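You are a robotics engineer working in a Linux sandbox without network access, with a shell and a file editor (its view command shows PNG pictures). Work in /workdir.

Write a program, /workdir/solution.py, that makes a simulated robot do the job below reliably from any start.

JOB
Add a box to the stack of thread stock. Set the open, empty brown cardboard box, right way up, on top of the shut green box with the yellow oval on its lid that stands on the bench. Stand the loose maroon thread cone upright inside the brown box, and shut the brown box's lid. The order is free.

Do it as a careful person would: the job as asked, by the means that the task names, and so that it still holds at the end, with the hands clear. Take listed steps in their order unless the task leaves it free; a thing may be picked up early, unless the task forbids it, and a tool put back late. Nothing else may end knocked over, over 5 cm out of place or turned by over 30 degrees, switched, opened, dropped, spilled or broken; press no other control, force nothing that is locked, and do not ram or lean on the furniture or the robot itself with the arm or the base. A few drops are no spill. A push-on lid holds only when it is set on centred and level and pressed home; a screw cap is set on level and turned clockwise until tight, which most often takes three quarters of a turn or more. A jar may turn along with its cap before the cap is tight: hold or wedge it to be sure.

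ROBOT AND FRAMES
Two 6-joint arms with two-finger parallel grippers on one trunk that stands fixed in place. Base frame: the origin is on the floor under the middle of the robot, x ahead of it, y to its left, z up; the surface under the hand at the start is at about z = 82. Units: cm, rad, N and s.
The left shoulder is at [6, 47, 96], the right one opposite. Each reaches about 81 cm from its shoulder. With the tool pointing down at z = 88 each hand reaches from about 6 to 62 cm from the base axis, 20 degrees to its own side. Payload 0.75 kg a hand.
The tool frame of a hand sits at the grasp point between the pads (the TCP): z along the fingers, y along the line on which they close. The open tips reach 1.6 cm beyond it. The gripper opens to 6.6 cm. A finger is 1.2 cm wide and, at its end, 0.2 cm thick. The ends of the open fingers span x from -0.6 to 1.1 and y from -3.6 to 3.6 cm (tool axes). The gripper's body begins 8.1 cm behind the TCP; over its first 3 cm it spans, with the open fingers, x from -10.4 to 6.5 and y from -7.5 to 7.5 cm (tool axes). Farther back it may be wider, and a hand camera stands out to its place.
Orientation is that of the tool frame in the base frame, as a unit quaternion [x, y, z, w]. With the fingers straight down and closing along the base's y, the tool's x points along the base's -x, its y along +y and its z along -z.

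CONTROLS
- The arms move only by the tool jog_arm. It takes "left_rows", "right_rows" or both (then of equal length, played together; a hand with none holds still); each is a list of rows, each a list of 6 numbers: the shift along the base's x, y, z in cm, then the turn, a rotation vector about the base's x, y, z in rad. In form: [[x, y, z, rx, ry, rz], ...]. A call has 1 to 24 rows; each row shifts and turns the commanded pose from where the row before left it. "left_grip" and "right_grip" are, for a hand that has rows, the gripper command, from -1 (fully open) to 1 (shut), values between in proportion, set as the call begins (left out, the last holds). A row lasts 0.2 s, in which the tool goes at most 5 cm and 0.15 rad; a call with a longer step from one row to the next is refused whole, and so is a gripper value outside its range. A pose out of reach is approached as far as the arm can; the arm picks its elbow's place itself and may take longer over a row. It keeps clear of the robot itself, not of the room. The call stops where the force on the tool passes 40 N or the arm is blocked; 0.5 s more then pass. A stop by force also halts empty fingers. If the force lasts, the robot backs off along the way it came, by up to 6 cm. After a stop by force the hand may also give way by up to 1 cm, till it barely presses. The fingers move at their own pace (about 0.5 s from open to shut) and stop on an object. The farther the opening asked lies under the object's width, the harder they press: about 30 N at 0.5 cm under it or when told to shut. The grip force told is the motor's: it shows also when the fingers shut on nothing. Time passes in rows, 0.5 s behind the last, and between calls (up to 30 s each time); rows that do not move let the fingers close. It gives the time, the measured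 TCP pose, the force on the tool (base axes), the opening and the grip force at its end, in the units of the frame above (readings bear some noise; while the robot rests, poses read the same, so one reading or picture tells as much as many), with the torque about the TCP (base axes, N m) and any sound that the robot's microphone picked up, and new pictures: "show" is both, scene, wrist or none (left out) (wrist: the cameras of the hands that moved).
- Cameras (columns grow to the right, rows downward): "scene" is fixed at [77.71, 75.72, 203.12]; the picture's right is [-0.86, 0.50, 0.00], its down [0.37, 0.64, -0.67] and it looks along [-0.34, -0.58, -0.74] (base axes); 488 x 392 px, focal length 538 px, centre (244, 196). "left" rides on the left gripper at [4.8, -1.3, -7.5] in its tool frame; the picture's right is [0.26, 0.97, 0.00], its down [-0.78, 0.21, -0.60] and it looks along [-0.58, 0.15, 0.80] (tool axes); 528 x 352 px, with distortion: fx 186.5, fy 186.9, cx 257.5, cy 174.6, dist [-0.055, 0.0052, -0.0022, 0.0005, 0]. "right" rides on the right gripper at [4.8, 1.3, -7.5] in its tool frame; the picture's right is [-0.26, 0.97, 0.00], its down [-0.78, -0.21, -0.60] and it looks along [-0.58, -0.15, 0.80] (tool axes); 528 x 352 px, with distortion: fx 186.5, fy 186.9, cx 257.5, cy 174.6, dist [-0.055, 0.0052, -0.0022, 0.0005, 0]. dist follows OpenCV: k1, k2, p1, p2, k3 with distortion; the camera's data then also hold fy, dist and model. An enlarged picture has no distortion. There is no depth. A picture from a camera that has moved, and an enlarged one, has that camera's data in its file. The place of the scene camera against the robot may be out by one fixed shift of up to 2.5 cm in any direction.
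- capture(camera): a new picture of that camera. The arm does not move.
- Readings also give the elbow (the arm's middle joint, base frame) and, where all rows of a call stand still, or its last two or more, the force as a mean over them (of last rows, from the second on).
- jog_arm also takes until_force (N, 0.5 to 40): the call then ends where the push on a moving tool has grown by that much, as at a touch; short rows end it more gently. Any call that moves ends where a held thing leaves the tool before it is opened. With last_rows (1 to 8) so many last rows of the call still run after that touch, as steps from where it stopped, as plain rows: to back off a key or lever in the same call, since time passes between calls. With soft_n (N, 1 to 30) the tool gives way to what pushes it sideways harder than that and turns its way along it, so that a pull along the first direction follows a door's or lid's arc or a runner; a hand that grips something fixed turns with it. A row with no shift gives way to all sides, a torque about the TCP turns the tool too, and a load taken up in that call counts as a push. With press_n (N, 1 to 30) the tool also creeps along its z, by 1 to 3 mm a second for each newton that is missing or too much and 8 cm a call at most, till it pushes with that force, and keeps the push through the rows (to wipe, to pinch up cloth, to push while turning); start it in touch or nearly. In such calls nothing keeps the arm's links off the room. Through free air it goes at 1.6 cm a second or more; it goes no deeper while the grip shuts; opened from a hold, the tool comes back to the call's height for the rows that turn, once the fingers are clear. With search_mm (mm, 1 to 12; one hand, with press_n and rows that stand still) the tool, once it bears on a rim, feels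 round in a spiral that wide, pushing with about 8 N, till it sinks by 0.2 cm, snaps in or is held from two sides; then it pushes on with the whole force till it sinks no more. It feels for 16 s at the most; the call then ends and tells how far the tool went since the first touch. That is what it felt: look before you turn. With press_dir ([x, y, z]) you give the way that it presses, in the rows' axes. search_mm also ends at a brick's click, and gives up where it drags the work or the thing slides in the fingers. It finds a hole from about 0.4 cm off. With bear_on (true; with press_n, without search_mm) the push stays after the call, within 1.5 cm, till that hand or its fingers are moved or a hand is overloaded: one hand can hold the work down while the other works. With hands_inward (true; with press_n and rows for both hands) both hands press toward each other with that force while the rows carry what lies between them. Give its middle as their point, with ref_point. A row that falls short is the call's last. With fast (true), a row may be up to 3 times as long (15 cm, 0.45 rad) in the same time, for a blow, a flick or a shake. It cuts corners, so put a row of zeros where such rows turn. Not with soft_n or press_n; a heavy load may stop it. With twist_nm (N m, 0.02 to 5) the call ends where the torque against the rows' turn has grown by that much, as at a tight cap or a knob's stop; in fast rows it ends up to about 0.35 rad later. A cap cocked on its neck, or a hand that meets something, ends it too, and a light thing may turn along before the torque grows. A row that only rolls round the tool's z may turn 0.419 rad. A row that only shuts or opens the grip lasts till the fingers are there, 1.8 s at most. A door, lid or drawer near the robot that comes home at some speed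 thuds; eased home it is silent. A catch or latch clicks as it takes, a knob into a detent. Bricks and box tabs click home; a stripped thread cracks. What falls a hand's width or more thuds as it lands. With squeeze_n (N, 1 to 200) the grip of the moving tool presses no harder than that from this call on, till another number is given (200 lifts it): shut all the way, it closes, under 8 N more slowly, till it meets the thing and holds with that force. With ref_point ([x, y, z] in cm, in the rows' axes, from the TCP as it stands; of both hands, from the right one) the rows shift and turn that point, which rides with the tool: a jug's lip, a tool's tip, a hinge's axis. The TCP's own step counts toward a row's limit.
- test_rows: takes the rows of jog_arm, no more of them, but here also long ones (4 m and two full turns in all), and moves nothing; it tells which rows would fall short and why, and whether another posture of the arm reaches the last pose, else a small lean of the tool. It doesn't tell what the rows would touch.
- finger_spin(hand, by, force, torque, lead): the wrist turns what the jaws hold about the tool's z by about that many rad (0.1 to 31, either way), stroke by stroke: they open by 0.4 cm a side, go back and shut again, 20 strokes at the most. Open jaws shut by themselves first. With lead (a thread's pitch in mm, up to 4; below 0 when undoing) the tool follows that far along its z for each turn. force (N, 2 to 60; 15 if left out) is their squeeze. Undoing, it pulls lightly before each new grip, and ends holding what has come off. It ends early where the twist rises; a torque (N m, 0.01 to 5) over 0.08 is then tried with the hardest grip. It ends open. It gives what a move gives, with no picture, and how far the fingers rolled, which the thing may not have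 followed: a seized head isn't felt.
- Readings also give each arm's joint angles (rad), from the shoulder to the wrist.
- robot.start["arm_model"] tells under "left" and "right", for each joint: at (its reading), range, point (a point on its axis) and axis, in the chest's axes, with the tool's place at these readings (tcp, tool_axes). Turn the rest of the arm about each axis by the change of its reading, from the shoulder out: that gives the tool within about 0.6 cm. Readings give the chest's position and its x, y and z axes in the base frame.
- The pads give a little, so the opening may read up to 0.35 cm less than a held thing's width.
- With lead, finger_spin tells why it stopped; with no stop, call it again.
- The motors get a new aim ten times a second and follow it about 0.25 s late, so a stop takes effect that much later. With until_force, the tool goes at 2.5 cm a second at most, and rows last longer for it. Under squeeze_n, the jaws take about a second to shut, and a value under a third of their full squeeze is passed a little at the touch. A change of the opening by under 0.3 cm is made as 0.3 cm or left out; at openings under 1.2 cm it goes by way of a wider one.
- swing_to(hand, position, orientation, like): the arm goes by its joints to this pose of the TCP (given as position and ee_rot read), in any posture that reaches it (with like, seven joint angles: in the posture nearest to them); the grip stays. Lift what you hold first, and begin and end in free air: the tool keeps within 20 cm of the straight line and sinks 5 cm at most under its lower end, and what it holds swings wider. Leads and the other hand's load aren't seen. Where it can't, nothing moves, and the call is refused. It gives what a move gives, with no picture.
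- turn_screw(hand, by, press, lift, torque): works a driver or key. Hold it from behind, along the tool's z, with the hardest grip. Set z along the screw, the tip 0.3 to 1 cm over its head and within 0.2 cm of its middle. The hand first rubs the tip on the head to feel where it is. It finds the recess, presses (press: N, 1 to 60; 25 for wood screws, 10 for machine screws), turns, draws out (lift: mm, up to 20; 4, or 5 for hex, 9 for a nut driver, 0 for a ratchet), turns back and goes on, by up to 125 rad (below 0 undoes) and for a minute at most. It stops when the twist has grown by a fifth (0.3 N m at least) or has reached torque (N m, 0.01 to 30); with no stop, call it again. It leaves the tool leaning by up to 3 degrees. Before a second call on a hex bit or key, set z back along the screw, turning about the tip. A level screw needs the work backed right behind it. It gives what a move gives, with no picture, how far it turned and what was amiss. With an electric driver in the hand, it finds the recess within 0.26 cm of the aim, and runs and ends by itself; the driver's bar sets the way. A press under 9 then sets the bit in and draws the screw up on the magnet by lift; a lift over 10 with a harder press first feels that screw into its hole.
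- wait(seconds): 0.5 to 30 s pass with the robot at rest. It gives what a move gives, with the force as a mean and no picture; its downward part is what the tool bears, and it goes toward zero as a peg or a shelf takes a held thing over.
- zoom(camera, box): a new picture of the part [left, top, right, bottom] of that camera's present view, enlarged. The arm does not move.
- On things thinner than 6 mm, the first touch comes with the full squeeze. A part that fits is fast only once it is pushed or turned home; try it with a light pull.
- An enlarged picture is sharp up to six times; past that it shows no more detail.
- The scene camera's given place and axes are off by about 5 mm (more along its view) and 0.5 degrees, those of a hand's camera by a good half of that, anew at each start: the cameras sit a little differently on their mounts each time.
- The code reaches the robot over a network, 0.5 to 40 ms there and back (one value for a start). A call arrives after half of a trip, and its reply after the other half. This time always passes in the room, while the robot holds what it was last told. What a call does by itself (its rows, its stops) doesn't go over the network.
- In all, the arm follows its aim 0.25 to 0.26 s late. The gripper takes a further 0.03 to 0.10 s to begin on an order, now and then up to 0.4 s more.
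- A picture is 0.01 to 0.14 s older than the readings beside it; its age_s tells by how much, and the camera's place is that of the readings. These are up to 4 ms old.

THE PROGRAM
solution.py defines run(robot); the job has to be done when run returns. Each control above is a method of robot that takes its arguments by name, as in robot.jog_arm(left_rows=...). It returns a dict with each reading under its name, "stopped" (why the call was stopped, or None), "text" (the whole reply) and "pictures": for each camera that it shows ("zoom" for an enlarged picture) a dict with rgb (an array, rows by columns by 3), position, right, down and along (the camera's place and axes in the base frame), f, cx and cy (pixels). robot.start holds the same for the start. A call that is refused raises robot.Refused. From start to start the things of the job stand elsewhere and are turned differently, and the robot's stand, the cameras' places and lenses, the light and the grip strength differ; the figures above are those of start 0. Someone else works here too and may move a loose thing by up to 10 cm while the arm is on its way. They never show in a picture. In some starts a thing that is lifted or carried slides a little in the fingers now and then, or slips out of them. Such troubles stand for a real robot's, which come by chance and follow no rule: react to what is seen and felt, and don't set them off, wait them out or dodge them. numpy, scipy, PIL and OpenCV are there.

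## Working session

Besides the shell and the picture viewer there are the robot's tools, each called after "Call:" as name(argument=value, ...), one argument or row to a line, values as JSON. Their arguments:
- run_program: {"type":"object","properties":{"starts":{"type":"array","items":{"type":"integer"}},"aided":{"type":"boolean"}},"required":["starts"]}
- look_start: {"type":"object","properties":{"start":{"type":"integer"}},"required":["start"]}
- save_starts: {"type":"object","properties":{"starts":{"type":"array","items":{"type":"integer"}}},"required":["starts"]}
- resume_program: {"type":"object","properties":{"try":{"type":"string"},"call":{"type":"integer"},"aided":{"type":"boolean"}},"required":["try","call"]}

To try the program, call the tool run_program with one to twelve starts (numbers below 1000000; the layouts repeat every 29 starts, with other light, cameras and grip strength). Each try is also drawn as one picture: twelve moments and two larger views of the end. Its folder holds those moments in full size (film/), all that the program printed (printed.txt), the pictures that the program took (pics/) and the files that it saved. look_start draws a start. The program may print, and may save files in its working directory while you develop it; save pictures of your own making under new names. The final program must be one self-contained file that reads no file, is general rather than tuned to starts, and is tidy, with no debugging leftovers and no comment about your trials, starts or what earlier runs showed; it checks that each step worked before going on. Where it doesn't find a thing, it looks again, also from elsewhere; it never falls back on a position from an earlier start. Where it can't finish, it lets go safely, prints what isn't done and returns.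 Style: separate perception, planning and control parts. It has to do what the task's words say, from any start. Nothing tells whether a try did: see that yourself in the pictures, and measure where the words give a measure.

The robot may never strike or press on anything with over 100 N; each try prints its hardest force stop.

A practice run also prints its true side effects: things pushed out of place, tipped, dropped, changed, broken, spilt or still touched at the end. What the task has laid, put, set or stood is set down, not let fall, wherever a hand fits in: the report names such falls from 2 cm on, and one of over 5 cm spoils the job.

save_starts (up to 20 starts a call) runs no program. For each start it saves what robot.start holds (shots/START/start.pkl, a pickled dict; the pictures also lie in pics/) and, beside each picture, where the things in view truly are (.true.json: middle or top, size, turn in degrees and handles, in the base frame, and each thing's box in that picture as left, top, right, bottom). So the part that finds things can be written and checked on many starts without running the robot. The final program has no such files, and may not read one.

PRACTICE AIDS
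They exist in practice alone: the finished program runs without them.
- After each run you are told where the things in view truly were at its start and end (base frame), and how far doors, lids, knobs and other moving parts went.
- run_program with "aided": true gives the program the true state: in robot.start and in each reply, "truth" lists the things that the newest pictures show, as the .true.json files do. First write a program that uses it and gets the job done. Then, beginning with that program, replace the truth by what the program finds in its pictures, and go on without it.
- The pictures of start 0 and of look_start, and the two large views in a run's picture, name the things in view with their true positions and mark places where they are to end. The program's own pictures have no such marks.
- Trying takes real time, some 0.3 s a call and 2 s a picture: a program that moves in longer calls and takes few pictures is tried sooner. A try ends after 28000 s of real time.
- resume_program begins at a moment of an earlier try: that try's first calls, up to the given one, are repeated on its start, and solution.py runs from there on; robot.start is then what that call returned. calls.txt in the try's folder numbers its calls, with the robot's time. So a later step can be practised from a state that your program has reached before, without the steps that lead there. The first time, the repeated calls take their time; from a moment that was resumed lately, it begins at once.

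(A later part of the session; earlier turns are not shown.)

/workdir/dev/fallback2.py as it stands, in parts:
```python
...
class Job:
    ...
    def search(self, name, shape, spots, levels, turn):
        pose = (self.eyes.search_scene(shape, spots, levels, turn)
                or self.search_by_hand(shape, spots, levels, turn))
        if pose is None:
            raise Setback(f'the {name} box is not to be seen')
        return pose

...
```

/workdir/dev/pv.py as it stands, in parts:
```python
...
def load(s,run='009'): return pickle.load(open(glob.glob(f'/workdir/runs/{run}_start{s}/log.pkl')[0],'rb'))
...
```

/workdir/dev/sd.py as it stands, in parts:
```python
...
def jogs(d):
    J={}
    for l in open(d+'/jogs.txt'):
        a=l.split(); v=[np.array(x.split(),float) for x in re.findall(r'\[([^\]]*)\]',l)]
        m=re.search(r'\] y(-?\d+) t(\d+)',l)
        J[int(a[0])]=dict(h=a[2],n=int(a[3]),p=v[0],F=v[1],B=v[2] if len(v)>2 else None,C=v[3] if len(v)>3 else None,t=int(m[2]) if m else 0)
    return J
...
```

```bash
cd /workdir; awk '$1>=134 && $1<=207' runs/032_start211/jogs.txt | cut -c1-200; sed -n 120,200p dev/trace.py; head -c 1500 runs/032_start211/calls.txt
```

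```text
134 144s left 2 [ 37.7  -1.9 110.8] [ 14.2 -19.4   8.6] 4.49 s57.5/57.4  B/G[ 0.  -4.6 -0. ] y2 t0 C/B[ 2.  -1.8 -0.1] t0 L112
135 145s left 2 [ 37.5  -1.9 111.6] [ 15.9 -24.3  12.5] 4.49 s57.5/57.4  B/G[ 0.  -4.6 -0. ] y2 t0 C/B[ 2.  -1.8 -0.1] t0 L112
136 147s left 9 [ 23.6  -3.5 113.2] [  6.6 -22.4   8.7] 4.49 s54.7/54.6  B/G[ 0.  -4.6 -0. ] y2 t0 C/B[ 2.  -1.8 -0.1] t0 L112
137 149s left 4 [ 22.    1.6 121.5] [-0.7  0.7 -9.1] 4.49 s56.9/56.6  B/G[ 0.  -4.6 -0. ] y2 t0 C/B[ 2.  -1.8 -0.1] t0 L112
138 153s left 18 [ 29.6  47.3 114.7] [-4.2 -1.7 -1.1] 4.49 s45.5/45.4  B/G[ 0.  -4.6 -0. ] y2 t0 C/B[ 2.  -1.8 -0.1] t0 L112
139 154s left 1 [ 30.   47.1 112.3] [0.4 1.4 7.9] 4.49 s43.8/44.0  B/G[ 0.  -4.6 -0. ] y2 t0 C/B[ 2.  -1.8 -0.1] t0 L112
140 155s right 1 [ 33.3 -17.9 113.1] [2.  0.5 2.4] 6.6 s41.7/51.4  B/G[ 0.  -4.6 -0. ] y2 t0 C/B[ 2.  -1.8 -0.1] t0 L112
141 158s right 17 [ 34.7   2.1 111. ] [ -3. -11.  -4.] 6.6 s50.2/60.6  B/G[ 0.  -4.6 -0. ] y2 t0 C/B[ 2.  -1.8 -0.1] t0 L112
142 158s right 1 [ 35.    2.5 106.3] [10.9 28.9 12.5] 6.6 s46.9/57.8  B/G[ 0.  -4.6  0.1] y2 t0 C/B[ 2.  -1.9 -0.2] t0 L116
143 159s right 1 [ 34.8   2.3 107.8] [ -5.2 -14.5 -11.2] 6.6 s47.8/58.2  B/G[ 0.  -4.6 -0. ] y2 t0 C/B[ 2.  -1.9 -0.1] t0 L115
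144 160s right 1 [ 34.8   2.3 108. ] [ -5.6 -16.5 -11.2] 6.6 s47.8/58.2  B/G[ 0.  -4.6 -0. ] y2 t0 C/B[ 2.  -1.9 -0.1] t0 L115
147 164s right 17 [ 33.1 -20.6 111. ] [11.  14.7  6.6] 6.6 s40.3/48.6  B/G[ 0.  -4.6 -0. ] y2 t0 C/B[ 2.  -1.9 -0.1] t0 L115
148 164s right 1 [ 32.7 -20.9 111.3] [ -5.6  -5.2 -10.6] 6.6 s42.5/48.9  B/G[ 0.  -4.6 -0. ] y2 t0 C/B[ 2.  -1.9 -0.1] t0 L115
149 165s right 1 [ 32.4 -21.1 112. ] [-10.5 -10.9 -11.5] 6.6 s44.2/49.3  B/G[ 0.  -4.6 -0. ] y2 t0 C/B[ 2.  -1.9 -0.1] t0 L115
150 166s right 1 [ 32.3 -20.9 112. ] [-11.2 -11.3 -12.4] 6.6 s45.0/50.1  B/G[ 0.  -4.6 -0. ] y2 t0 C/B[ 2.  -1.9 -0.1] t0 L115
153 168s left 1 [ 30.1  47.1 112. ] [-1.8  1.5  2.5] 0.0 s43.8/43.8  B/G[ 0.  -4.6 -0. ] y2 t0 C/B[ 2.  -1.9 -0.1] t0 L115
154 174s left 22 [ 38.4  18.  111.7] [-13.8   3.9  -6. ] 0.0 s43.1/42.7  B/G[ 0.  -4.6 -0. ] y2 t0 C/B[ 2.  -1.9 -0.1] t0 L115
155 174s left 1 [ 38.3  17.5 112.2] [-12.2   6.2  -6.5] 0.0 s43.5/43.0  B/G[ 0.  -4.6 -0. ] y2 t0 C/B[ 2.  -1.9 -0.1] t0 L115
156 175s right 1 [ 32.3 -20.9 112.2] [-5.6 -6.1 -5.4] 6.6 s45.0/50.1  B/G[ 0.  -4.6 -0. ] y2 t0 C/B[ 2.  -1.9 -0.1] t0 L115
157 176s right 22 [ 32.4 -20.8 112.2] [-4.5 -6.5 -1.9] 6.6 s46.1/50.2  B/G[ 0.  -4.6 -0. ] y2 t0 C/B[ 2.  -1.9 -0.1] t0 L115
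158 178s right 5 [ 38.  -14.1 105.9] [2.1 2.7 7.3] 6.6 s37.5/48.3  B/G[ 0.  -4.6 -0. ] y2 t0 C/B[ 2.  -1.9 -0.1] t0 L115
159 178s right 1 [ 38.2 -14.2 105.5] [1.6 2.4 8.1] 6.6 s37.4/48.1  B/G[ 0.  -4.6 -0. ] y2 t0 C/B[ 2.  -1.9 -0.1] t0 L115
160 179s right 1 [ 38.2 -14.3 105.5] [2.6 3.2 7.6] 6.6 s37.4/48.1  B/G[ 0.  -4.6 -0. ] y2 t0 C/B[ 2.  -1.9 -0.1] t0 L115
162 181s right 8 [ 38.1  -9.9 101. ] [-12.  -13.8  -3.2] 6.6 s38.1/48.3  B/G[-0.6 -4.6 -0. ] y1 t0 C/B[ 2.1 -1.8 -0.1] t0 L115
163 182s right 1 [ 38.2  -9.2 101.5] [-12.1 -15.3  -7. ] 6.6 s38.5/48.9  B/G[-1.1 -4.6  0.1] y1 t1 C/B[ 2.1 -1.8 -0.2] t1 L115
164 183s right 1 [ 38.2  -9.2 101.5] [-11.  -13.   -6.9] 6.6 s38.5/48.9  B/G[-1.1 -4.6  0.1] y1 t1 C/B[ 2.1 -1.8 -0.2] t1 L115
165 184s right 1 [ 38.2  -9.2 101.5] [ -9.1 -10.   -5.7] 6.6 s38.4/48.9  B/G[-1.1 -4.6  0.1] y0 t0 C/B[ 2.1 -1.8 -0.2] t0 L115
166 184s right 1 [ 38.2  -8.8 101.7] [-11.4 -15.5  -6.9] 6.6 s38.7/49.1  B/G[-1.5 -4.6 -0. ] y0 t0 C/B[ 2.1 -1.8 -0.1] t0 L115
167 185s right 1 [ 38.2  -8.  101.7] [-13.7 -15.1  -7.6] 6.6 s39.1/49.6  B/G[-2.3 -4.6 -0. ] y-1 t0 C/B[ 2.  -1.8 -0.1] t0 L-0
168 186s right 1 [ 38.1  -7.4 101.6] [-13.5 -16.4  -6.3] 6.6 s39.4/49.9  B/G[-2.8 -4.5 -0. ] y-1 t0 C/B[ 2.  -1.9 -0.1] t0 L-0
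169 187s left 2 [ 38.2  16.  111.8] [-12.    7.5  -4.2] 0.0 s43.7/43.2  B/G[-2.8 -4.5 -0. ] y-1 t0 C/B[ 2.  -1.9 -0.1] t0 L-0
170 188s left 2 [ 38.5  14.6 111.3] [-12.6   7.6  -4.3] 0.0 s43.9/43.6  B/G[-2.9 -4.5 -0. ] y-1 t0 C/B[ 2.1 -1.9 -0.1] t0 L115
171 188s left 2 [ 38.5  13.3 112.3] [-12.8   8.6  -5.4] 0.0 s44.9/44.5  B/G[-2.9 -4.5 -0. ] y-1 t0 C/B[ 2.  -1.9 -0.1] t0 L107
172 189s left 2 [ 38.6  12.1 113.1] [-13.    9.8  -6.8] 0.0 s45.9/45.4  B/G[-2.9 -4.5 -0. ] y-1 t0 C/B[ 2.  -1.9 -0.1] t0 L97
173 190s left 2 [ 38.7  10.6 113.4] [-14.3   8.7  -7.1] 0.0 s46.7/46.4  B/G[-2.9 -4.5 -0. ] y-1 t0 C/B[ 2.  -1.9 -0.1] t0 L86
174 191s left 2 [ 38.5   9.  113.6] [-12.5   9.7  -5.5] 0.0 s47.6/47.1  B/G[-2.9 -4.5 -0. ] y-1 t0 C/B[ 2.  -1.9 -0.1] t0 L75
175 192s left 2 [ 38.5   7.7 113.6] [-12.4  10.7  -6.6] 0.0 s48.8/48.4  B/G[-2.9 -4.5 -0. ] y-1 t0 C/B[ 2.  -1.9 -0.1] t0 L67
176 193s left 2 [ 38.7   6.2 113.2] [-13.3  12.2  -6.6] 0.0 s49.9/49.4  B/G[-2.9 -4.5 -0. ] y-1 t0 C/B[ 2.  -1.9 -0.1] t0 L58
177 194s left 2 [ 38.7   4.8 112.8] [-14.2  11.6  -6.8] 0.0 s50.8/50.4  B/G[-3.  -4.5 -0. ] y-1 t0 C/B[ 2.1 -1.9 -0.1] t0 L49
178 195s left 2 [ 38.8   3.6 112.2] [-13.9  12.4  -6.8] 0.0 s51.6/51.2  B/G[-3.  -4.5 -0. ] y-1 t0 C/B[ 2.1 -1.9 -0.1] t0 L41
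179 196s left 2 [ 38.8   2.6 111.4] [-8.   8.8 -3.8] 0.0 s52.2/51.9  B/G[-3.  -4.5 -0. ] y-1 t0 C/B[ 2.1 -1.9 -0.1] t0 L33
180 197s left 2 [ 38.8   1.4 110.7] [-14.6  14.4  -9. ] 0.0 s53.0/52.6  B/G[-3.  -4.5 -0. ] y-1 t0 C/B[ 2.  -1.9 -0.1] t0 L27
181 198s left 2 [ 38.7   0.1 110. ] [-15.8  15.5  -8.6] 0.0 s54.0/53.6  B/G[-3.  -4.5 -0. ] y-1 t0 C/B[ 2.  -1.9 -0.1] t0 L20
182 199s left 2 [ 38.8  -0.9 109. ] [-15.1  16.3  -8.3] 0.0 s54.3/54.0  B/G[-3.  -4.5 -0. ] y-1 t0 C/B[ 2.  -1.9 -0.1] t0 L13
183 200s left 2 [ 39.2  -1.3 108.5] [-1.3  6.7  7.6] 0.0 s54.1/54.0  B/G[-3.  -4.5 -0. ] y-2 t0 C/B[ 2.1 -1.8 -0.1] t0 L10
184 200s left 1 [ 39.3  -1.5 107.8] [ 5.1  3.4 13.5] 0.0 s53.8/53.7  B/G[-3.  -4.5 -0. ] y-1 t0 C/B[ 2.  -1.9 -0.1] t0 L7
185 202s left 7 [ 38.9  -1.7 106.4] [ 5.6  4.  10.6] 0.0 s53.5/53.3  B/G[-3.  -4.5 -0. ] y-2 t0 C/B[ 2.2 -1.8 -0.1] t0 L0
186 204s left 7 [ 38.9  -1.9 106.3] [ 8.6  1.6 15.7] 0.0 s53.3/53.3  B/G[-2.9 -4.6  0.1] y-2 t1 C/B[ 2.1 -1.8 -0.2] t1 L-0
187 206s left 7 [ 38.4  -2.4 106. ] [ 5.7 -1.1 15. ] 0.0 s53.1/53.1  B/G[-3.  -4.6 -0. ] y-2 t0 C/B[ 2.1 -1.8 -0.2] t0 L-0
188 208s left 7 [ 38.4  -2.3 106. ] [10.9 -8.7 18.6] 0.0 s52.9/53.0  B/G[-3.1 -4.7 -0. ] y-2 t0 C/B[ 2.1 -1.8 -0.2] t0 L-0
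189 210s left 7 [ 38.4  -2.3 106. ] [10.4 -9.6 21. ] 0.0 s52.7/52.8  B/G[-3.1 -4.7 -0. ] y-2 t0 C/B[ 2.1 -1.8 -0.2] t0 L-0
190 211s left 4 [ 38.1  -2.1 106.1] [-15.9  15.   -5.8] 0.0 s53.7/53.4  B/G[-3.3 -4.8 -0. ] y-3 t0 C/B[ 2.  -1.8 -0.1] t0 L-0
191 212s left 4 [ 38.4  -2.  108.8] [-22.2  19.1 -12. ] 0.0 s55.3/54.9  B/G[-3.4 -4.8 -0. ] y-3 t0 C/B[ 2.1 -1.8 -0.1] t0 L-0
192 214s right 6 [ 38.5 -13.6 104.4] [14.  13.2  4. ] 6.6 s37.3/48.3  B/G[-3.4 -4.8 -0. ] y-3 t0 C/B[ 2.1 -1.8 -0.1] t0 L-0
193 215s right 1 [ 38.2 -14.6 105.1] [ 3.   3.7 -6.5] 6.6 s37.3/48.2  B/G[-3.4 -4.8 -0. ] y-3 t0 C/B[ 2.1 -1.8 -0.1] t0 L-0
194 216s right 1 [ 38.2 -14.6 105.6] [-1.4 -1.6 -9.7] 6.6 s37.6/48.5  B/G[-3.4 -4.8 -0. ] y-3 t0 C/B[ 2.1 -1.8 -0.1] t0 L-0
195 216s right 1 [ 38.3 -14.5 105.9] [ -3.5  -4.6 -10.6] 6.6 s37.7/48.7  B/G[-3.4 -4.8 -0. ] y-3 t0 C/B[ 2.1 -1.8 -0.1] t0 L-0
196 221s left 20 [ 30.5  47.  112.7] [ -2.8  -1.6 -10.9] 0.0 s44.8/44.5  B/G[-3.4 -4.8 -0. ] y-3 t0 C/B[ 2.1 -1.8 -0.1] t0 L-0
198 225s right 22 [ 33.4 -32.9 111.2] [-4.7 -0.8 -0.7] 6.6 s45.7/51.7  B/G[-3.4 -4.8 -0. ] y-3 t0 C/B[ 2.1 -1.8 -0.1] t0 L-0
199 226s right 4 [ 33.1 -34.3 110.3] [18.6  7.5  4.5] 6.6 s43.1/50.9  B/G[-3.4 -4.8 -0. ] y-3 t0 C/B[ 2.1 -1.8 -0.1] t0 L-0
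200 226s right 2 [ 30.7 -34.3 112.2] [14.6  8.2  9.9] 6.6 s40.6/48.7  B/G[-3.4 -4.8 -0. ] y-3 t0 C/B[ 2.1 -1.8 -0.1] t0 L-0
201 227s right 1 [ 30.7 -34.4 112. ] [14.2  7.3  9.5] 6.6 s40.4/48.6  B/G[-3.4 -4.8 -0. ] y-3 t0 C/B[ 2.1 -1.8 -0.1] t0 L-0
204 229s left 1 [ 30.6  47.1 112.9] [2.5 0.9 0.2] 6.6 s44.8/44.7  B/G[-3.4 -4.8 -0. ] y-3 t0 C/B[ 2.1 -1.8 -0.1] t0 L-0
205 233s left 17 [ 22.6   3.8 103.1] [ 0.6 17.6 -4.5] 6.6 s47.6/47.4  B/G[-3.4 -4.8 -0. ] y-3 t0 C/B[ 2.1 -1.8 -0.1] t0 L-0
206 234s left 1 [ 22.4   3.4 102.8] [0.1 1.6 3.7] 6.6 s47.3/47.4  B/G[-3.4 -4.8 -0. ] y-3 t0 C/B[ 2.1 -1.8 -0.1] t0 L-0
207 236s left 6 [25.6  3.2 99.8] [-1.5 -4.2  6.5] 6.6 s46.4/46.5  B/G[-3.4 -4.8 -0. ] y-3 t0 C/B[ 2.1 -1.8 -0.1] t0 L-0
    for n in [n for n in vars(Job) if n.split('_')[0] in('survey','take','put','shut','recover','right','stand','nudge','give','turn','open','square','let','lower','align') or n=='look_inside']: wrapm(Job,n)
    wrapm(Job,'refresh',lambda s,r,a:'lid %.0f off %s yaw %.0f'%(s.lid,s.green.inverse()(s.box.p),wrap(s.box.yaw-s.green.yaw,180)))
    wrapm(Job,'check_cone',lambda s,r,a:'tip %s W%.2f lean %.0f'%(s.cone_hold.inverse()(TIP),s.left.opening,np.degrees(np.arccos(-s.cone_hold.R[2,2]))))
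    wrapm(Arm,'set_down',lambda s,r,a:'%s at %.1f stretch %.1f lean %.0f'%(True,s.tool.p[2]-a[0].p[2],s.reach.stretch(s.tool),np.degrees(np.arccos(-s.tool.R[2,2]))))
    t0=_tm.process_time()
    try: _run(Proxy())
    except Exception: log(_tb.format_exc()); raise
    finally:
        log('END',rel(),'maxtilt %d cpu %.0f'%(S['tilt'],_tm.process_time()-t0)); _pk.dump(REC,open('rec.pkl','wb'))
1 1.4 s jog_arm
2 3.6 s jog_arm
3 3.6 s zoom
4 5.1 s zoom
5 5.4 s zoom
6 7.6 s zoom
7 10.0 s zoom
8 14.1 s jog_arm
9 14.1 s capture
10 15.5 s jog_arm
11 18.3 s jog_arm
12 18.3 s capture
13 20.3 s jog_arm
14 20.4 s capture
15 21.8 s jog_arm
16 22.5 s jog_arm
17 22.5 s capture
18 24.4 s jog_arm
19 25.3 s jog_arm
20 26.2 s jog_arm
21 27.1 s jog_arm
22 27.1 s capture
23 28.3 s jog_arm
24 29.0 s jog_arm
25 29.0 s capture
26 30.3 s jog_arm
27 30.3 s capture
28 33.0 s jog_arm
29 33.9 s jog_arm
30 34.8 s jog_arm
31 36.9 s jog_arm
32 38.9 s jog_arm
33 38.9 s zoom
34 39.0 s zoom
35 40.6 s jog_arm
36 43.5 s jog_arm
37 43.5 s capture
38 45.9 s jog_arm
39 46.6 s jog_arm
40 46.6 s capture
41 48.5 s jog_arm
42 49.4 s jog_arm
43 50.1 s jog_arm
44 50.8 s jog_arm
45 51.5 s jog_arm
46 52.4 s jog_arm
47 53.3 s jog_arm
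48 54.2 s jog_arm
49 54.9 s jog_arm
50 55.6 s jog_arm
51 56.5 s jog_arm
52 57.5 s jog_arm
53 58.2 s jog_arm
54 61.3 s jog_arm
55 65.0 s jog_arm
56 68.7 s jog_arm
57 72.4 s jog_arm
58 73.1 s jog_arm
59 73.8 s jog_arm
60 73.8 s zoom
61 75.3 s jog_arm
62 76.0 s jog_arm
63 76.8 s jog_arm
64 77.5 s jog_arm
65 78.2 s jog_arm
66 78.9 s jog_arm
67 79.6 s jog_arm
68 80.3 s jog_arm
69 81.0 s jog_arm
70 81.7 s jog_arm
71 82.4 s jog_arm
72 83.1 s jog_arm
73 83.8 s jog_arm
74 84.5 s jog_arm
75 85.4 s jog_arm
76 86.4 s jog_arm
77 86.4 s zoom
78 87.5 s jog_arm
79 88.4 s jog_arm
80 89.3 s jog_arm
81 90.2 s jog_arm
82 91.4 s jog_arm
83 92.1 s jog_arm
84 94.4 s jog_arm
85 95.3 s jog_arm
86 96.0 s jo
```

View /workdir/runs/032_start211/film.png

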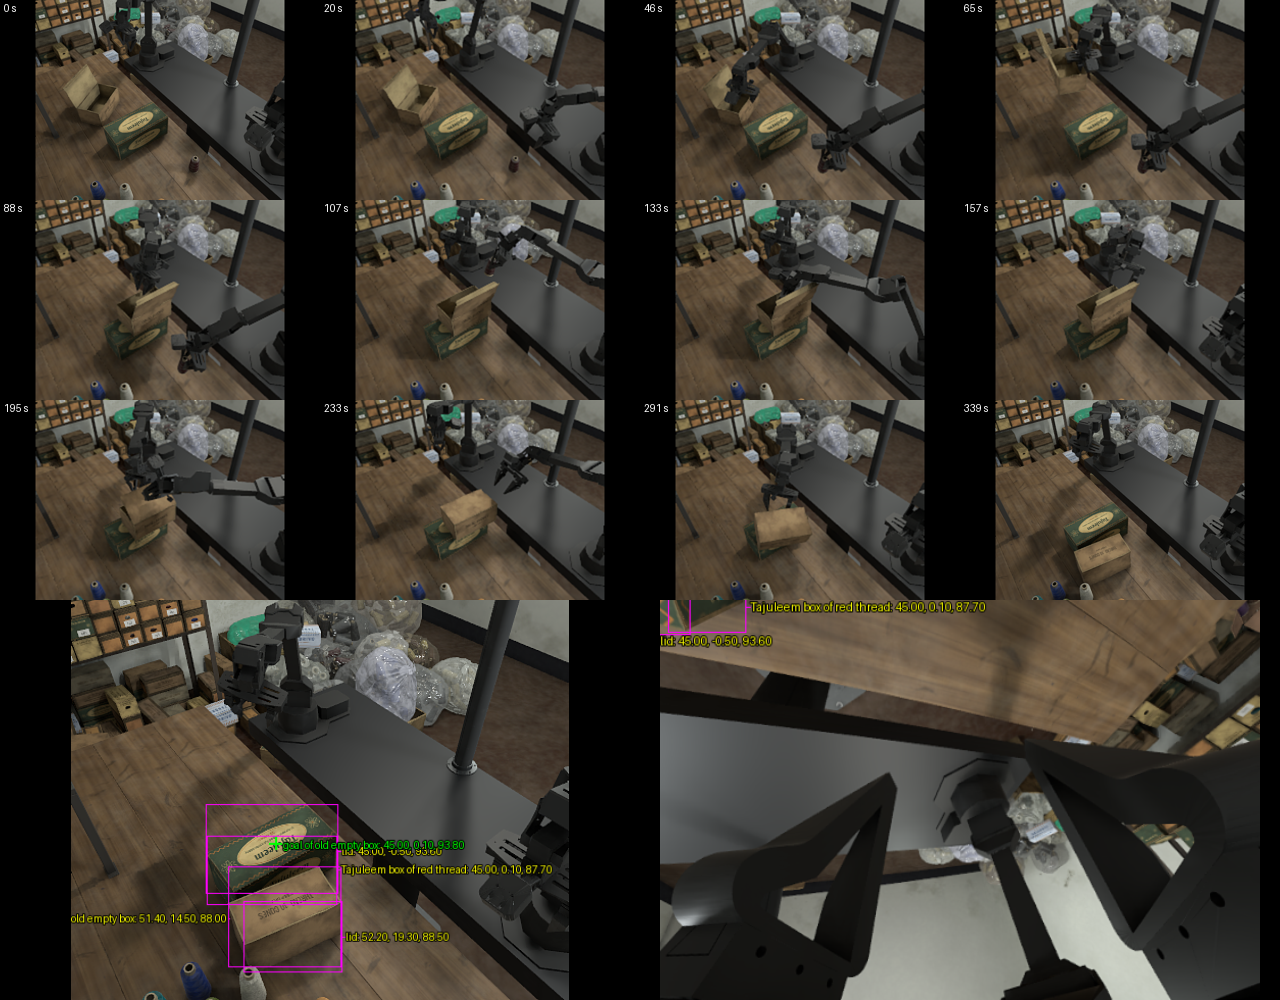

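```bash
cd /workdir; grep " right " runs/032_start211/jogs.txt | awk '$1<=141' | cut -c1-170; sed -n 1,62p runs/032_start211/trace.txt | cut -c1-170; ls runs/032_start211/pics | head -80; python - <<'E'
import pickle
E
```

```text
2 4s right 8 [ 30.2 -47.  111.9] [13.8  0.5 10.6] 6.6 s43.3/43.5  B/G[ 26.9   6.  -11.8] y-145 t0 C/B[ 53.9 -18.4  -0.4] t0 L110
35 41s right 1 [ 30.  -47.1 112. ] [4.  0.3 1. ] 6.6 s43.3/43.3  B/G[ 26.9   6.  -11.8] y-145 t0 C/B[ 50.2 -23.    4.9] t2 L110
36 44s right 10 [ 41.9 -26.3 102.5] [-5.  -5.   1.8] 6.6 s40.4/40.2  B/G[ 26.9   6.  -11.8] y-145 t0 C/B[ 50.2 -23.    4.9] t2 L110
38 46s right 8 [ 49.5 -20.3  94.7] [-24.4 -16.1  -6.5] 6.6 s57.4/57.1  B/G[ 26.9   6.  -11.8] y-145 t0 C/B[ 50.2 -23.    4.9] t2 L110
39 47s right 1 [ 49.9 -20.   94.7] [-25.8 -17.3  -7.2] 6.6 s57.8/57.5  B/G[ 26.9   6.  -11.8] y-145 t0 C/B[ 50.2 -23.    4.8] t2 L110
41 48s right 1 [ 49.9 -20.   94.7] [-0.7 -0.4  1.8] 4.22 s57.8/57.5  B/G[ 26.9   6.  -11.8] y-145 t0 C/B[ 50.2 -23.    4.8] t2 L110
42 49s right 2 [ 50.1 -20.3  93.4] [12.8  8.1  6.2] 4.22 s57.1/57.1  B/G[ 26.9   6.  -11.8] y-145 t0 C/B[ 50.2 -23.    4.8] t2 L110
43 50s right 1 [ 49.9 -20.6  92.6] [22.2 13.6  4.6] 4.22 s56.9/56.7  B/G[ 26.9   6.  -11.8] y-145 t0 C/B[ 50.2 -23.    4.8] t2 L110
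44 51s right 1 [ 49.9 -20.6  92.6] [ 4.3  3.4 -6.4] 4.22 s56.9/56.7  B/G[ 26.9   6.  -11.8] y-145 t0 C/B[ 50.2 -23.    4.8] t2 L110
45 52s right 1 [ 50.  -20.4  93.6] [-2.4 -2.2 -9.6] 4.22 s57.1/56.8  B/G[ 26.9   6.  -11.8] y-145 t0 C/B[ 50.2 -23.    4.8] t2 L110
46 52s right 2 [ 50.1 -20.4  92.7] [27.2 18.   3. ] 4.22 s56.5/56.5  B/G[ 26.9   6.  -11.8] y-145 t0 C/B[ 50.2 -23.    4.8] t2 L110
47 53s right 2 [ 49.9 -20.5  90.9] [25.5 15.5  2.1] 4.22 s56.0/55.7  B/G[ 26.9   6.  -11.8] y-145 t0 C/B[ 50.2 -23.    4.8] t2 L110
48 54s right 2 [ 49.9 -20.4  90.3] [13.6  8.4  4.3] 4.22 s55.7/55.5  B/G[ 26.9   6.  -11.8] y-145 t0 C/B[ 50.2 -23.    4.8] t2 L110
49 55s right 1 [ 50.1 -20.3  89.8] [6.1 2.4 6.8] 4.22 s55.6/55.4  B/G[ 26.9   6.  -11.8] y-145 t0 C/B[ 50.2 -23.    4.8] t2 L110
50 56s right 1 [ 50.  -20.4  88.3] [5.2 3.  5.6] 4.22 s55.5/55.3  B/G[ 26.9   6.  -11.8] y-145 t0 C/B[ 50.2 -23.    4.8] t2 L110
51 56s right 1 [ 49.9 -20.5  88.1] [-16.8 -11.7  -0.5] 0.2 s55.5/55.3  B/G[ 27.    5.6 -10.8] y-148 t9 C/B[ 51.2 -20.8   3.8] t2 L112
52 58s right 2 [ 49.6 -20.7  89.1] [-14.6  -9.3  -6.5] 0.2 s56.1/55.7  B/G[27.2  5.2 -9.8] y-148 t9 C/B[ 51.1 -21.2   2.8] t2 L112
53 58s right 1 [ 50.  -20.5  90.2] [-9.3 -6.1 -7.8] 0.2 s56.4/56.1  B/G[27.   5.6 -8.8] y-148 t9 C/B[ 51.2 -20.8   1.8] t2 L112
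54 61s right 13 [ 41.5 -25.6 107.2] [ 0.7 -0.7 -9.6] 0.2 s54.3/54.2  B/G[32.2 -2.9  8.3] y-148 t9 C/B[ 51.1 -30.7 -15.4] t2 L112
55 65s right 16 [ 39.7 -19.2 108.2] [-16.5 -17.2 -13.1] 0.2 s55.7/55.7  B/G[23.2  0.1  9.6] y-100 t11 C/B[ 12.7 -49.1 -16.7] t2 L112
56 69s right 16 [ 38.4 -12.6 107.5] [-15.4 -20.6 -10.8] 0.2 s56.8/57.1  B/G[11.1  0.1  7.7] y-52 t5 C/B[-20.6 -32.8 -14.8] t2 L112
57 72s right 16 [ 37.3  -5.7 106.8] [-15.6 -27.4 -16.2] 0.2 s58.2/58.8  B/G[-0.1 -4.2  5.8] y-4 t5 C/B[-27.3  -1.6 -12.9] t2 L112
58 73s right 1 [ 37.   -5.5 103.7] [17.5 29.1  9.2] 0.2 s56.8/57.5  B/G[-0.3 -4.5  2.7] y-3 t6 C/B[-27.1  -0.8  -9.8] t2 L112
59 74s right 1 [ 36.9  -6.  105.2] [ 2.5  2.9 -7.1] 0.2 s56.9/57.4  B/G[ 0.1 -4.7  4. ] y-4 t6 C/B[-27.5  -1.1 -11.1] t2 L112
61 75s right 4 [ 37.6  -6.  105.3] [16.4 25.9  9.8] 0.2 s55.6/56.3  B/G[-0.2 -4.4  4.5] y1 t4 C/B[-27.2   1.  -11.6] t2 L112
62 76s right 1 [ 37.6  -6.1 104.8] [15.8 25.3  9.9] 0.2 s55.3/56.0  B/G[-0.2 -4.5  4. ] y1 t4 C/B[-27.2   1.1 -11.1] t2 L112
63 77s right 1 [ 37.5  -6.2 104.3] [15.4 26.   8.7] 0.2 s55.0/55.5  B/G[-0.2 -4.5  3.5] y1 t3 C/B[-27.2   1.1 -10.6] t2 L112
64 78s right 1 [ 37.6  -6.2 104.2] [ 5.4  9.5 -0.9] 0.2 s54.9/55.5  B/G[-0.2 -4.5  3.5] y1 t3 C/B[-27.2   1.1 -10.6] t2 L112
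65 78s right 1 [ 37.5  -6.2 103.7] [14.2 22.   7.9] 0.2 s54.6/55.2  B/G[-0.1 -4.5  2.9] y1 t4 C/B[-27.3   1.1 -10. ] t2 L112
66 79s right 1 [ 37.6  -6.1 103.3] [12.3 21.2  7.7] 0.2 s54.4/55.1  B/G[-0.2 -4.5  2.5] y1 t3 C/B[-27.2   1.1  -9.6] t2 L112
67 80s right 1 [ 37.7  -6.2 102.6] [13.8 21.1  5.9] 0.2 s54.2/54.8  B/G[-0.1 -4.4  1.8] y2 t3 C/B[-27.3   1.5  -8.9] t2 L112
68 80s right 1 [ 37.7  -6.2 102.3] [ 9.9 13.8  2.6] 0.2 s54.1/54.6  B/G[-0.1 -4.3  1.5] y1 t3 C/B[-27.3   0.9  -8.7] t2 L112
69 81s right 1 [ 37.6  -6.1 101.9] [12.2 18.7  7.1] 0.2 s53.9/54.5  B/G[-0.2 -4.4  1.2] y1 t3 C/B[-27.2   1.   -8.4] t2 L112
70 82s right 1 [ 37.6  -6.1 101.8] [10.2 15.6  6.7] 0.2 s53.7/54.4  B/G[-0.2 -4.5  1. ] y2 t3 C/B[-27.2   1.5  -8.2] t2 L112
71 82s right 1 [ 37.6  -6.1 101.3] [12.8 18.9  8.3] 0.2 s53.5/54.2  B/G[-0.2 -4.4  0.6] y1 t3 C/B[-27.2   1.   -7.8] t2 L112
72 83s right 1 [ 37.5  -6.1 100.7] [12.6 20.4  8.6] 0.2 s53.3/53.9  B/G[-0.2 -4.5 -0. ] y2 t0 C/B[-27.2   1.5  -7.2] t2 L112
73 84s right 1 [ 37.5  -6.1 100.6] [ 6.9 13.4  7.2] 0.2 s53.1/53.8  B/G[-0.2 -4.5 -0. ] y2 t0 C/B[-27.2   1.5  -7.2] t2 L112
74 84s right 1 [ 37.6  -6.1 100.6] [10.7 18.4 15.2] 0.2 s52.9/53.7  B/G[-0.2 -4.5 -0. ] y2 t0 C/B[-27.2   1.5  -7.2] t2 L112
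75 85s right 2 [ 37.5  -6.3 100.7] [ -7.6 -13.6  -8.3] 0.2 s53.3/53.7  B/G[ 0.  -4.6  0.1] y2 t0 C/B[-27.4   1.7  -7.3] t2 L112
76 86s right 1 [ 37.4  -6.3 100.7] [ -8.7 -10.7  -7.3] 4.18 s53.3/53.7  B/G[ 0.  -4.6 -0. ] y2 t0 C/B[-27.4   1.7  -7.2] t2 L112
78 88s right 2 [ 37.4  -6.4 101.9] [ -8.4 -11.2 -10.4] 4.18 s54.0/54.3  B/G[ 0.  -4.6 -0. ] y2 t0 C/B[-27.4   1.7  -7.2] t2 L112
79 88s right 2 [ 37.6  -6.2 104.3] [-13.1 -19.1 -10.4] 4.18 s55.0/55.3  B/G[ 0.  -4.6 -0. ] y2 t0 C/B[-27.4   1.7  -7.2] t2 L112
80 89s right 2 [ 37.8  -6.2 105.3] [-13.6 -21.7 -11.7] 4.18 s55.7/56.1  B/G[ 0.  -4.6 -0. ] y2 t0 C/B[-27.4   1.7  -7.2] t2 L112
81 90s right 2 [ 37.8  -6.2 106.5] [-13.5 -23.3 -13. ] 4.18 s56.4/56.7  B/G[ 0.  -4.6 -0. ] y2 t0 C/B[-27.4   1.7  -7.2] t2 L112
82 91s right 2 [ 36.6  -7.6 107.6] [15.9 22.2  8.8] 4.18 s55.6/56.2  B/G[ 0.  -4.6 -0. ] y2 t0 C/B[-27.4   1.7  -7.2] t2 L112
83 92s right 1 [ 36.   -8.4 109. ] [15.5 23.6 10.9] 4.18 s55.4/56.0  B/G[ 0.  -4.6 -0. ] y2 t0 C/B[-27.4   1.7  -7.2] t2 L112
84 94s right 18 [ 34.3 -17.3 110.5] [12.6 15.6 10. ] 4.18 s45.9/50.4  B/G[ 0.  -4.6 -0. ] y2 t0 C/B[-27.4   1.7  -7.2] t2 L112
85 95s right 18 [ 34.2 -17.6 110.5] [13.7 15.   9.7] 4.18 s43.0/50.3  B/G[ 0.  -4.6 -0. ] y2 t0 C/B[-27.4   1.7  -7.2] t2 L112
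86 96s right 3 [ 33.9 -17.7 110.5] [12.3 13.3  8.3] 4.18 s40.9/50.1  B/G[ 0.  -4.6 -0. ] y2 t0 C/B[-27.4   1.7  -7.2] t2 L112
87 97s right 1 [ 33.5 -17.8 111.4] [ 1.1 -0.6 -9.7] 4.18 s40.9/50.3  B/G[ 0.  -4.6 -0. ] y2 t0 C/B[-27.4   1.7  -7.2] t2 L112
88 97s right 1 [ 33.2 -18.  112.8] [ -8.6 -10.6 -11.7] 4.18 s41.7/51.2  B/G[ 0.  -4.6 -0. ] y2 t0 C/B[-27.4   1.7  -7.2] t2 L112
140 155s right 1 [ 33.3 -17.9 113.1] [2.  0.5 2.4] 6.6 s41.7/51.4  B/G[ 0.  -4.6 -0. ] y2 t0 C/B[ 2.  -1.8 -0.1] t0 L112
141 158s right 17 [ 34.7   2.1 111. ] [ -3. -11.  -4.] 6.6 s50.2/60.6  B/G[ 0.  -4.6 -0. ] y2 t0 C/B[ 2.  -1.8 -0.1] t0 L112
  0 survey B/G[ 26.9   6.  -11.8] y-145 t0 C/B[ 53.9 -18.4  -0.4] t0 L110 maxtilt 0
  3   fit01 G scene 0.72/249 s0 t0.3 d[-4.6 -6.   0. ] err[-1.6 -1.   0. ] y-0 t*0 sweep
  4   fit02 G scene 0.78/249 s0 t0.2 d[-0.  0.  0.] err[-1.6 -1.   0. ] y-0 t*0 sweep
  5   fit03 B scene 0.46/225 s0 t0.1 d[1.1 0.7 0. ] err[-1.5 -1.4  0.1] y-0 t*0 sweep
  6   fit04 B scene 0.35/182 s0 t0.2 d[ -2.1 -28.2  -0. ] err[-4.7 25.7  0. ] y145 t*0 sweep
  7   fit05 B scene 0.55/225 s0 t0.1 d[-0.  0.  0.] err[-1.5 -1.4  0.1] y-0 t*0 sweep
  7 align_scene B/G[ 26.9   6.  -11.8] y-145 t0 C/B[ 53.9 -18.4  -0.4] t0 L110 maxtilt 0
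  9   fit06 G wrist 0.64/233 s3 t4.1 d[-0.2 -0.8  0. ] err[-1.5 -1.5  0. ] y-2 t*0 
  9       -> left err [-0.4  0.2 -0.3] y-1 skew [ 3.5 -2.1  1.3]
  9   loading ((0.0, -4.5), 25)
  9 take_cone B/G[ 26.9   6.  -11.8] y-145 t0 C/B[ 53.9 -18.4  -0.4] t0 L110 maxtilt 0
 10   grip left -1.00 -> 6.6
 12   fit07 C wrist 0.65/77 s1 t2.4 d[-9.9  6.4 -0.3] err[-0.7  0.4 -0.3] y0 t*0 
 14   fit08 C wrist 0.60/74 s1 t2.0 d[ 0.7 -0.2 -0.2] err[-0.2  0.2 -0.3] y0 t*0 
 17   fit09 C wrist 0.57/74 s1 t1.4 d[ 0.6  0.3 -0.4] err[ 0.3  0.5 -0.5] y0 t*0 
 17   fit10 C wrist 0.38/74 s3 t95.8 d[ 9.1 -0.2  1.1] err[ 0.3  0.5 -1.4] y0 t*0 
 22   fit11 C wrist 0.54/74 s0 t0.9 d[ 0.3  0.2 -0.2] err[ 0.5  0.7 -0.2] y0 t*0 
 22   fit12 C wrist 0.33/74 s1 t92.3 d[10.7  0.7 -0.3] err[ 2.3  0.8 -2.6] y0 t*0 
 25   fit13 C wrist 0.52/74 s0 t0.6 d[-0.1  0.  -0.1] err[ 0.4  0.6 -0.2] y0 t*0 
 25   fit14 C wrist 0.31/74 s3 t92.3 d[11.1  1.1 -1. ] err[ 3.1  0.6 -3.3] y0 t*0 
 27   fit15 C wrist 0.54/74 s0 t0.3 d[-0.   0.  -0.1] err[ 0.4  0.6 -0.1] y0 t*0 
 27   fit16 C wrist 0.36/74 s1 t95.8 d[ 9.8 -1.5  0.7] err[ 1.7  0.4 -1.8] y0 t*0 
 28   grip left 1.00 -> 3.81 | B/G[ 26.9   6.  -11.8] y-145 t0 C/B[ 53.9 -18.4  -0.4] t0 L110 => B/G[ 26.9   6.  -11.8] y-145 t0 C/B[ 54.  -18.4  -0.4] t1 L110
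 30   check_cone tip [0.3 0.  4.6] W3.81 lean 25
 32   check_cone tip [0.3 0.  4.6] W3.81 lean 25
 33   fit17 G scene 0.76/249 s0 t0.2 d[ 0. -0.  0.] err[-0.6 -0.1  0. ] y-0 t*0 
 34   fit18 B scene 0.51/225 s0 t0.1 d[-0. -0.  0.] err[-0.5 -0.5  0.1] y-0 t*0 
 34   refresh lid 110 off [27.3  6.1  0. ] yaw 35
 34 take_box B/G[ 26.9   6.  -11.8] y-145 t0 C/B[ 50.1 -22.9   5. ] t2 L110 maxtilt 0
 35   grip right -1.00 -> 6.6 | B/G[ 26.9   6.  -11.8] y-145 t0 C/B[ 50.1 -22.9   5. ] t2 L110 => B/G[ 26.9   6.  -11.8] y-145 t0 C/B[ 50.2 -23.    4.9] t2 L110
 37   fit19 B wrist 0.69/145 s5 t4.0 d[ 1.5  0.2 -0.4] err[ 0.7 -0.1 -0.4] y1 t*0 
 37       -> right err [-0.3  0.3 -0.9] y-0 skew [ 2.2  3.3 -1.3]
 40   fit20 B wrist 0.47/93 s2 t2.5 d[ 0.3 -0.9  0.1] err[-0.1 -0.4 -0.9] y-2 t*0 far0.54@2
 40       -> right err [-0.2 -0.1 -1.1] y-0 skew [3.9 5.1 0.4]
 41   grip right -0.27 -> 4.22
 48   creep drift 1.6 [ 0.  -0.  -1.6]
 51   grip right 1.00 -> 0.2 | B/G[ 26.9   6.  -11.8] y-145 t0 C/B[ 50.2 -23.    4.8] t2 L110 => B/G[ 27.    5.6 -10.8] y-148 t9 C/B[ 51.2 -20.8   3.8] t2 L112
 51 put_box B/G[ 27.    5.6 -10.8] y-148 t9 C/B[ 51.2 -20.8   3.8] t2 L112 maxtilt 9
 60   fit21 B scene 0.62/162 s3 t4.9 d[-0.4 -0.5 -0.1] err[-0.7 -0.1 -0.1] y-0 t*6 
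 60   fit22 G scene 0.72/201 s0 t0.1 d[0.1 0.1 0. ] err[-0.6 -0.   0. ] y-0 t*0 
 74   set_down True at -0.1 stretch 53.7 lean 12
 76   grip right -0.27 -> 4.18 | B/G[ 0.  -4.6  0.1] y2 t0 C/B[-27.4   1.7  -7.3] t2 L112 => B/G[ 0.  -4.6 -0. ] y2 t0 C/B[-27.4   1.7  -7.2] t2 L112
 77   fit23 B scene 0.64/154 s0 t0.2 d[-0.1  0.3  0. ] err[-0.7  0.1  0.1] y-1 t*0 
 77   fit24 G scene 0.72/184 s0 t0.1 d[0. 0. 0.] err[-0.5 -0.   0. ] y0 t*0 
 88   check_cone tip [0.3 0.  4.6] W3.81 lean 25
 89   fit25 G scene 0.72/184 s0 t0.1 d[-0. -0.  0.] err[-0.6 -0.   0. ] y0 t*0 
 90   fit26 B scene 0.64/176 s0 t0.2 d[ 0.  -0.1  0. ] err[-0.7  0.   0.1] y-1 t*0 
 90   refresh lid 110 off [-0.  -4.7 11.8] yaw 1
 90 put_cone B/G[ 0.  -4.6 -0. ] y2 t0 C/B[-27.4   1.7  -7.2] t2 L112 maxtilt 11
 90   plan spot [ 2.5 -1.5] turn 40 lean 25 room [2.5 1.4 0.8 0.7 1.4 0.7 0.7]
 97   fit27 B wrist 0.37/113 s2 t2.9 d[-0.   1.  -0.6] err[-0.6  0.8 -0.5] y-0 t*0 far0.38@15
 97       -> left err [-0.2  0.1 -0.2] y-1 skew [ 1.  -3.6  0.9]
 97   plan spot [ 2.4 -0.1] turn 40 lean 25 room [2.4 1.3 0.6 0.6 1.3 0.7 0.7]
 98   check_cone tip [0.3 0.  4.8] W3.77 lean 25
 99   fit28 B wrist 0.39/68 s1 t1.0 d[ 0.5 -0.1  0.1] err[ 0.2 -0.  -0.1] y-1 t*0 
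 99       -> left err [-0.  -0.1 -0.2] y-1 skew [ 0.8 -2.6  1.4]
 99   plan spot [ 2.3 -1.6] turn 30 lean 25 room [1.8 1.5 1.  0.9 1.4 0.8 0.8]
107   creep drift 2.3 [ 0.6 -0.2 -2.1]
108   fit29 B wrist 0.37/88 s0 t0.2 d[0.2 0.  0. ] err[ 0.2 -0.1 -0.2] y-1 t*0 
108       -> left err [ 0.2 -0.1 -0.2] y-1 skew [ 0.7 -2.4  1.2]
120   set_down True at -0.1 stretch 55.0 lean 26
122   grip left -0.36 -> 4.49 | B/G[ 0.  -4.6 -0. ] y2 t0 C/B[ 2.2 -1.9 -0.1] t2 L112 => B/G[ 0.  -4.6 -0. ] y2 t0 C/B[ 2.  -1.8 -0.1] t0 L112
000_left.json
000_left.png
000_right.json
000_right.png
000_scene.json
000_scene.png
003_zoom.json
003_zoom.png
004_zoom.json
004_zoom.png
006_zoom.json
006_zoom.png
007_zoom.json
007_zoom.png
008_zoom.json
008_zoom.png
011_left.json
011_left.png
014_left.json
014_left.png
017_left.json
017_left.png
020_left.json
020_left.png
026_left.json
026_left.png
029_left.json
029_left.png
031_left.json
031_left.png
039_zoom.json
039_zoom.png
040_zoom.json
040_zoom.png
043_right.json
043_right.png
047_right.json
047_right.png
071_zoom.json
071_zoom.png
090_zoom.json
090_zoom.png
104_zoom.json
104_zoom.png
105_zoom.json
105_zoom.png
114_left.json
114_left.png
117_left.json
117_left.png
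127_left.json
127_left.png
169_right.json
169_right.png
170_right.json
170_right.png
176_zoom.json
176_zoom.png
177_zoom.json
177_zoom.png
187_right.json
187_right.png
227_right.json
227_right.png
232_zoom.json
232_zoom.png
233_zoom.json
233_zoom.png
257_zoom.json
257_zoom.png
258_zoom.json
258_zoom.png
277_zoom.json
277_zoom.png
278_zoom.json
278_zoom.png
305_zoom.json
305_zoom.png
306_zoom.json
306_zoom.png
```

```bash
cd /workdir; python - <<'E'
import pickle, glob
s=pickle.load(open(sorted(glob.glob('shots/*/start.pkl'))[0],'rb'))
print({k:v for k,v in s['arm_model']['right'].items()})
E
# how often did the measured stretch differ grossly from the commanded one?
python - <<'E'
import glob,re
for f in sorted(glob.glob('/workdir/runs/0[12-3]*/jogs.txt')):
    worst=0;at=None
    for l in open(f):
        m=re.search(r' s([\d.]+)/([\d.]+)',l)
        if m:
            d=abs(float(m[1])-float(m[2]))
            if d>worst: worst,at=d,l.split()[:3]
    if worst>2.2: print(f.split('/')[3],round(worst,1),at)
E
cat dev/ed.py; cat dev/sum.sh; ls dev
```

```text
{'at': [0.62448, -0.23702, 0.0, 1.45159, -0.00105, 1.93382, 0.62238], 'range': [[-3.05433, 3.05433], [-1.81514, 1.22173], [0.0, 0.0], [0.03491, 3.10669], [-3.05433, 3.05433], [-1.8326, 2.19911], [-3.05433, 3.05433]], 'point': [[6.0, -47.0, -4.8], [6.0, -47.0, 0.0], [6.0, -47.0, 0.0], [4.98, -47.74, 30.56], [20.19, -36.78, 37.53], [27.79, -31.3, 41.02], [27.74, -31.35, 30.55]], 'axis': [[0.0, 0.0, 1.0], [-0.5846, 0.8113, 0.0], [0.0, 0.0, 0.0], [-0.5846, 0.8113, 0.0], [0.7604, 0.5479, 0.3488], [-0.5843, 0.8115, -0.001], [-0.005, -0.0048, -1.0]], 'slides': [False, False, False, False, False, False, False], 'tcp': [27.7, -31.39, 21.05], 'tool_axes': [[-1.0, -0.0009, 0.0042], [-0.0009, 1.0, -0.0048], [-0.0042, -0.0048, -1.0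]]}
028_start66 11.1 ['304', '337s', 'right']
029_start67 7.0 ['99', '125s', 'left']
029_start68 12.5 ['305', '356s', 'right']
030_start80 5.6 ['40', '44s', 'left']
032_start211 17.2 ['259', '291s', 'right']
A,B,E,C,D,J=['/workdir/src/'+n+'.py' for n in('a_head','b_perception','bb_eyes','c_planning','d_control','e_job')]
def sub(path,old,new,count=1):
    s=open(path).read(); assert old in s,(path,old[:70]); open(path,'w').write(s.replace(old,new,count))
def between(path,a,b,new):
    s=open(path).read(); i=s.index(a); j=s.index(b,i) if b else len(s); open(path,'w').write(s[:i]+new+s[j:])
#!/bin/bash
# usage: sum.sh RUN  -> one-glance summary
for d in /workdir/runs/$1_start*; do echo "== $(basename $d): $(grep -E '^ *[0-9]+ [a-z]' $d/trace.txt | awk '{print $2}' | grep -v END | sed 's/survey//;s/align_scene//;s/take_/t/;s/put_/p/;s/look_inside/look/;s/square_up/sq/;s/shut_lid/lid/' | tr '\n' ' ')"; grep -E "SETBACK|SOUND|Traceback|Error|END" $d/trace.txt | cut -c1-130; done
__pycache__
basic.py
build.py
e1.py
e2.py
e3.py
e4.py
e5.py
e6.py
e71.py
e72.py
e73.py
e74.py
e75.py
e81.py
e82.py
e83.py
e84.py
ed.py
fallback1.py
fallback2.py
feas.py
feas2.py
feas3.py
fits.py
g1.py
marg.py
mont.py
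proto.py
pv.py
s1.py
s2.py
s3.py
s4.py
s5.py
s6.py
sd.py
show.py
slide.py
st.py
sum.sh
t1.py
t10.py
t11.py
t12.py
t13.py
t14.py
t15.py
t16.py
t17.py
t18.py
t19.py
t2.py
t20.py
t21.py
t22.py
t23.py
t3.py
t4.py
t5.py
t6.py
t7.py
t8.py
t9.py
trace.py
x1.py
x2.py
x3.py
x4.py
x5.py
x_dropbox.py
x_dropcone.py
```

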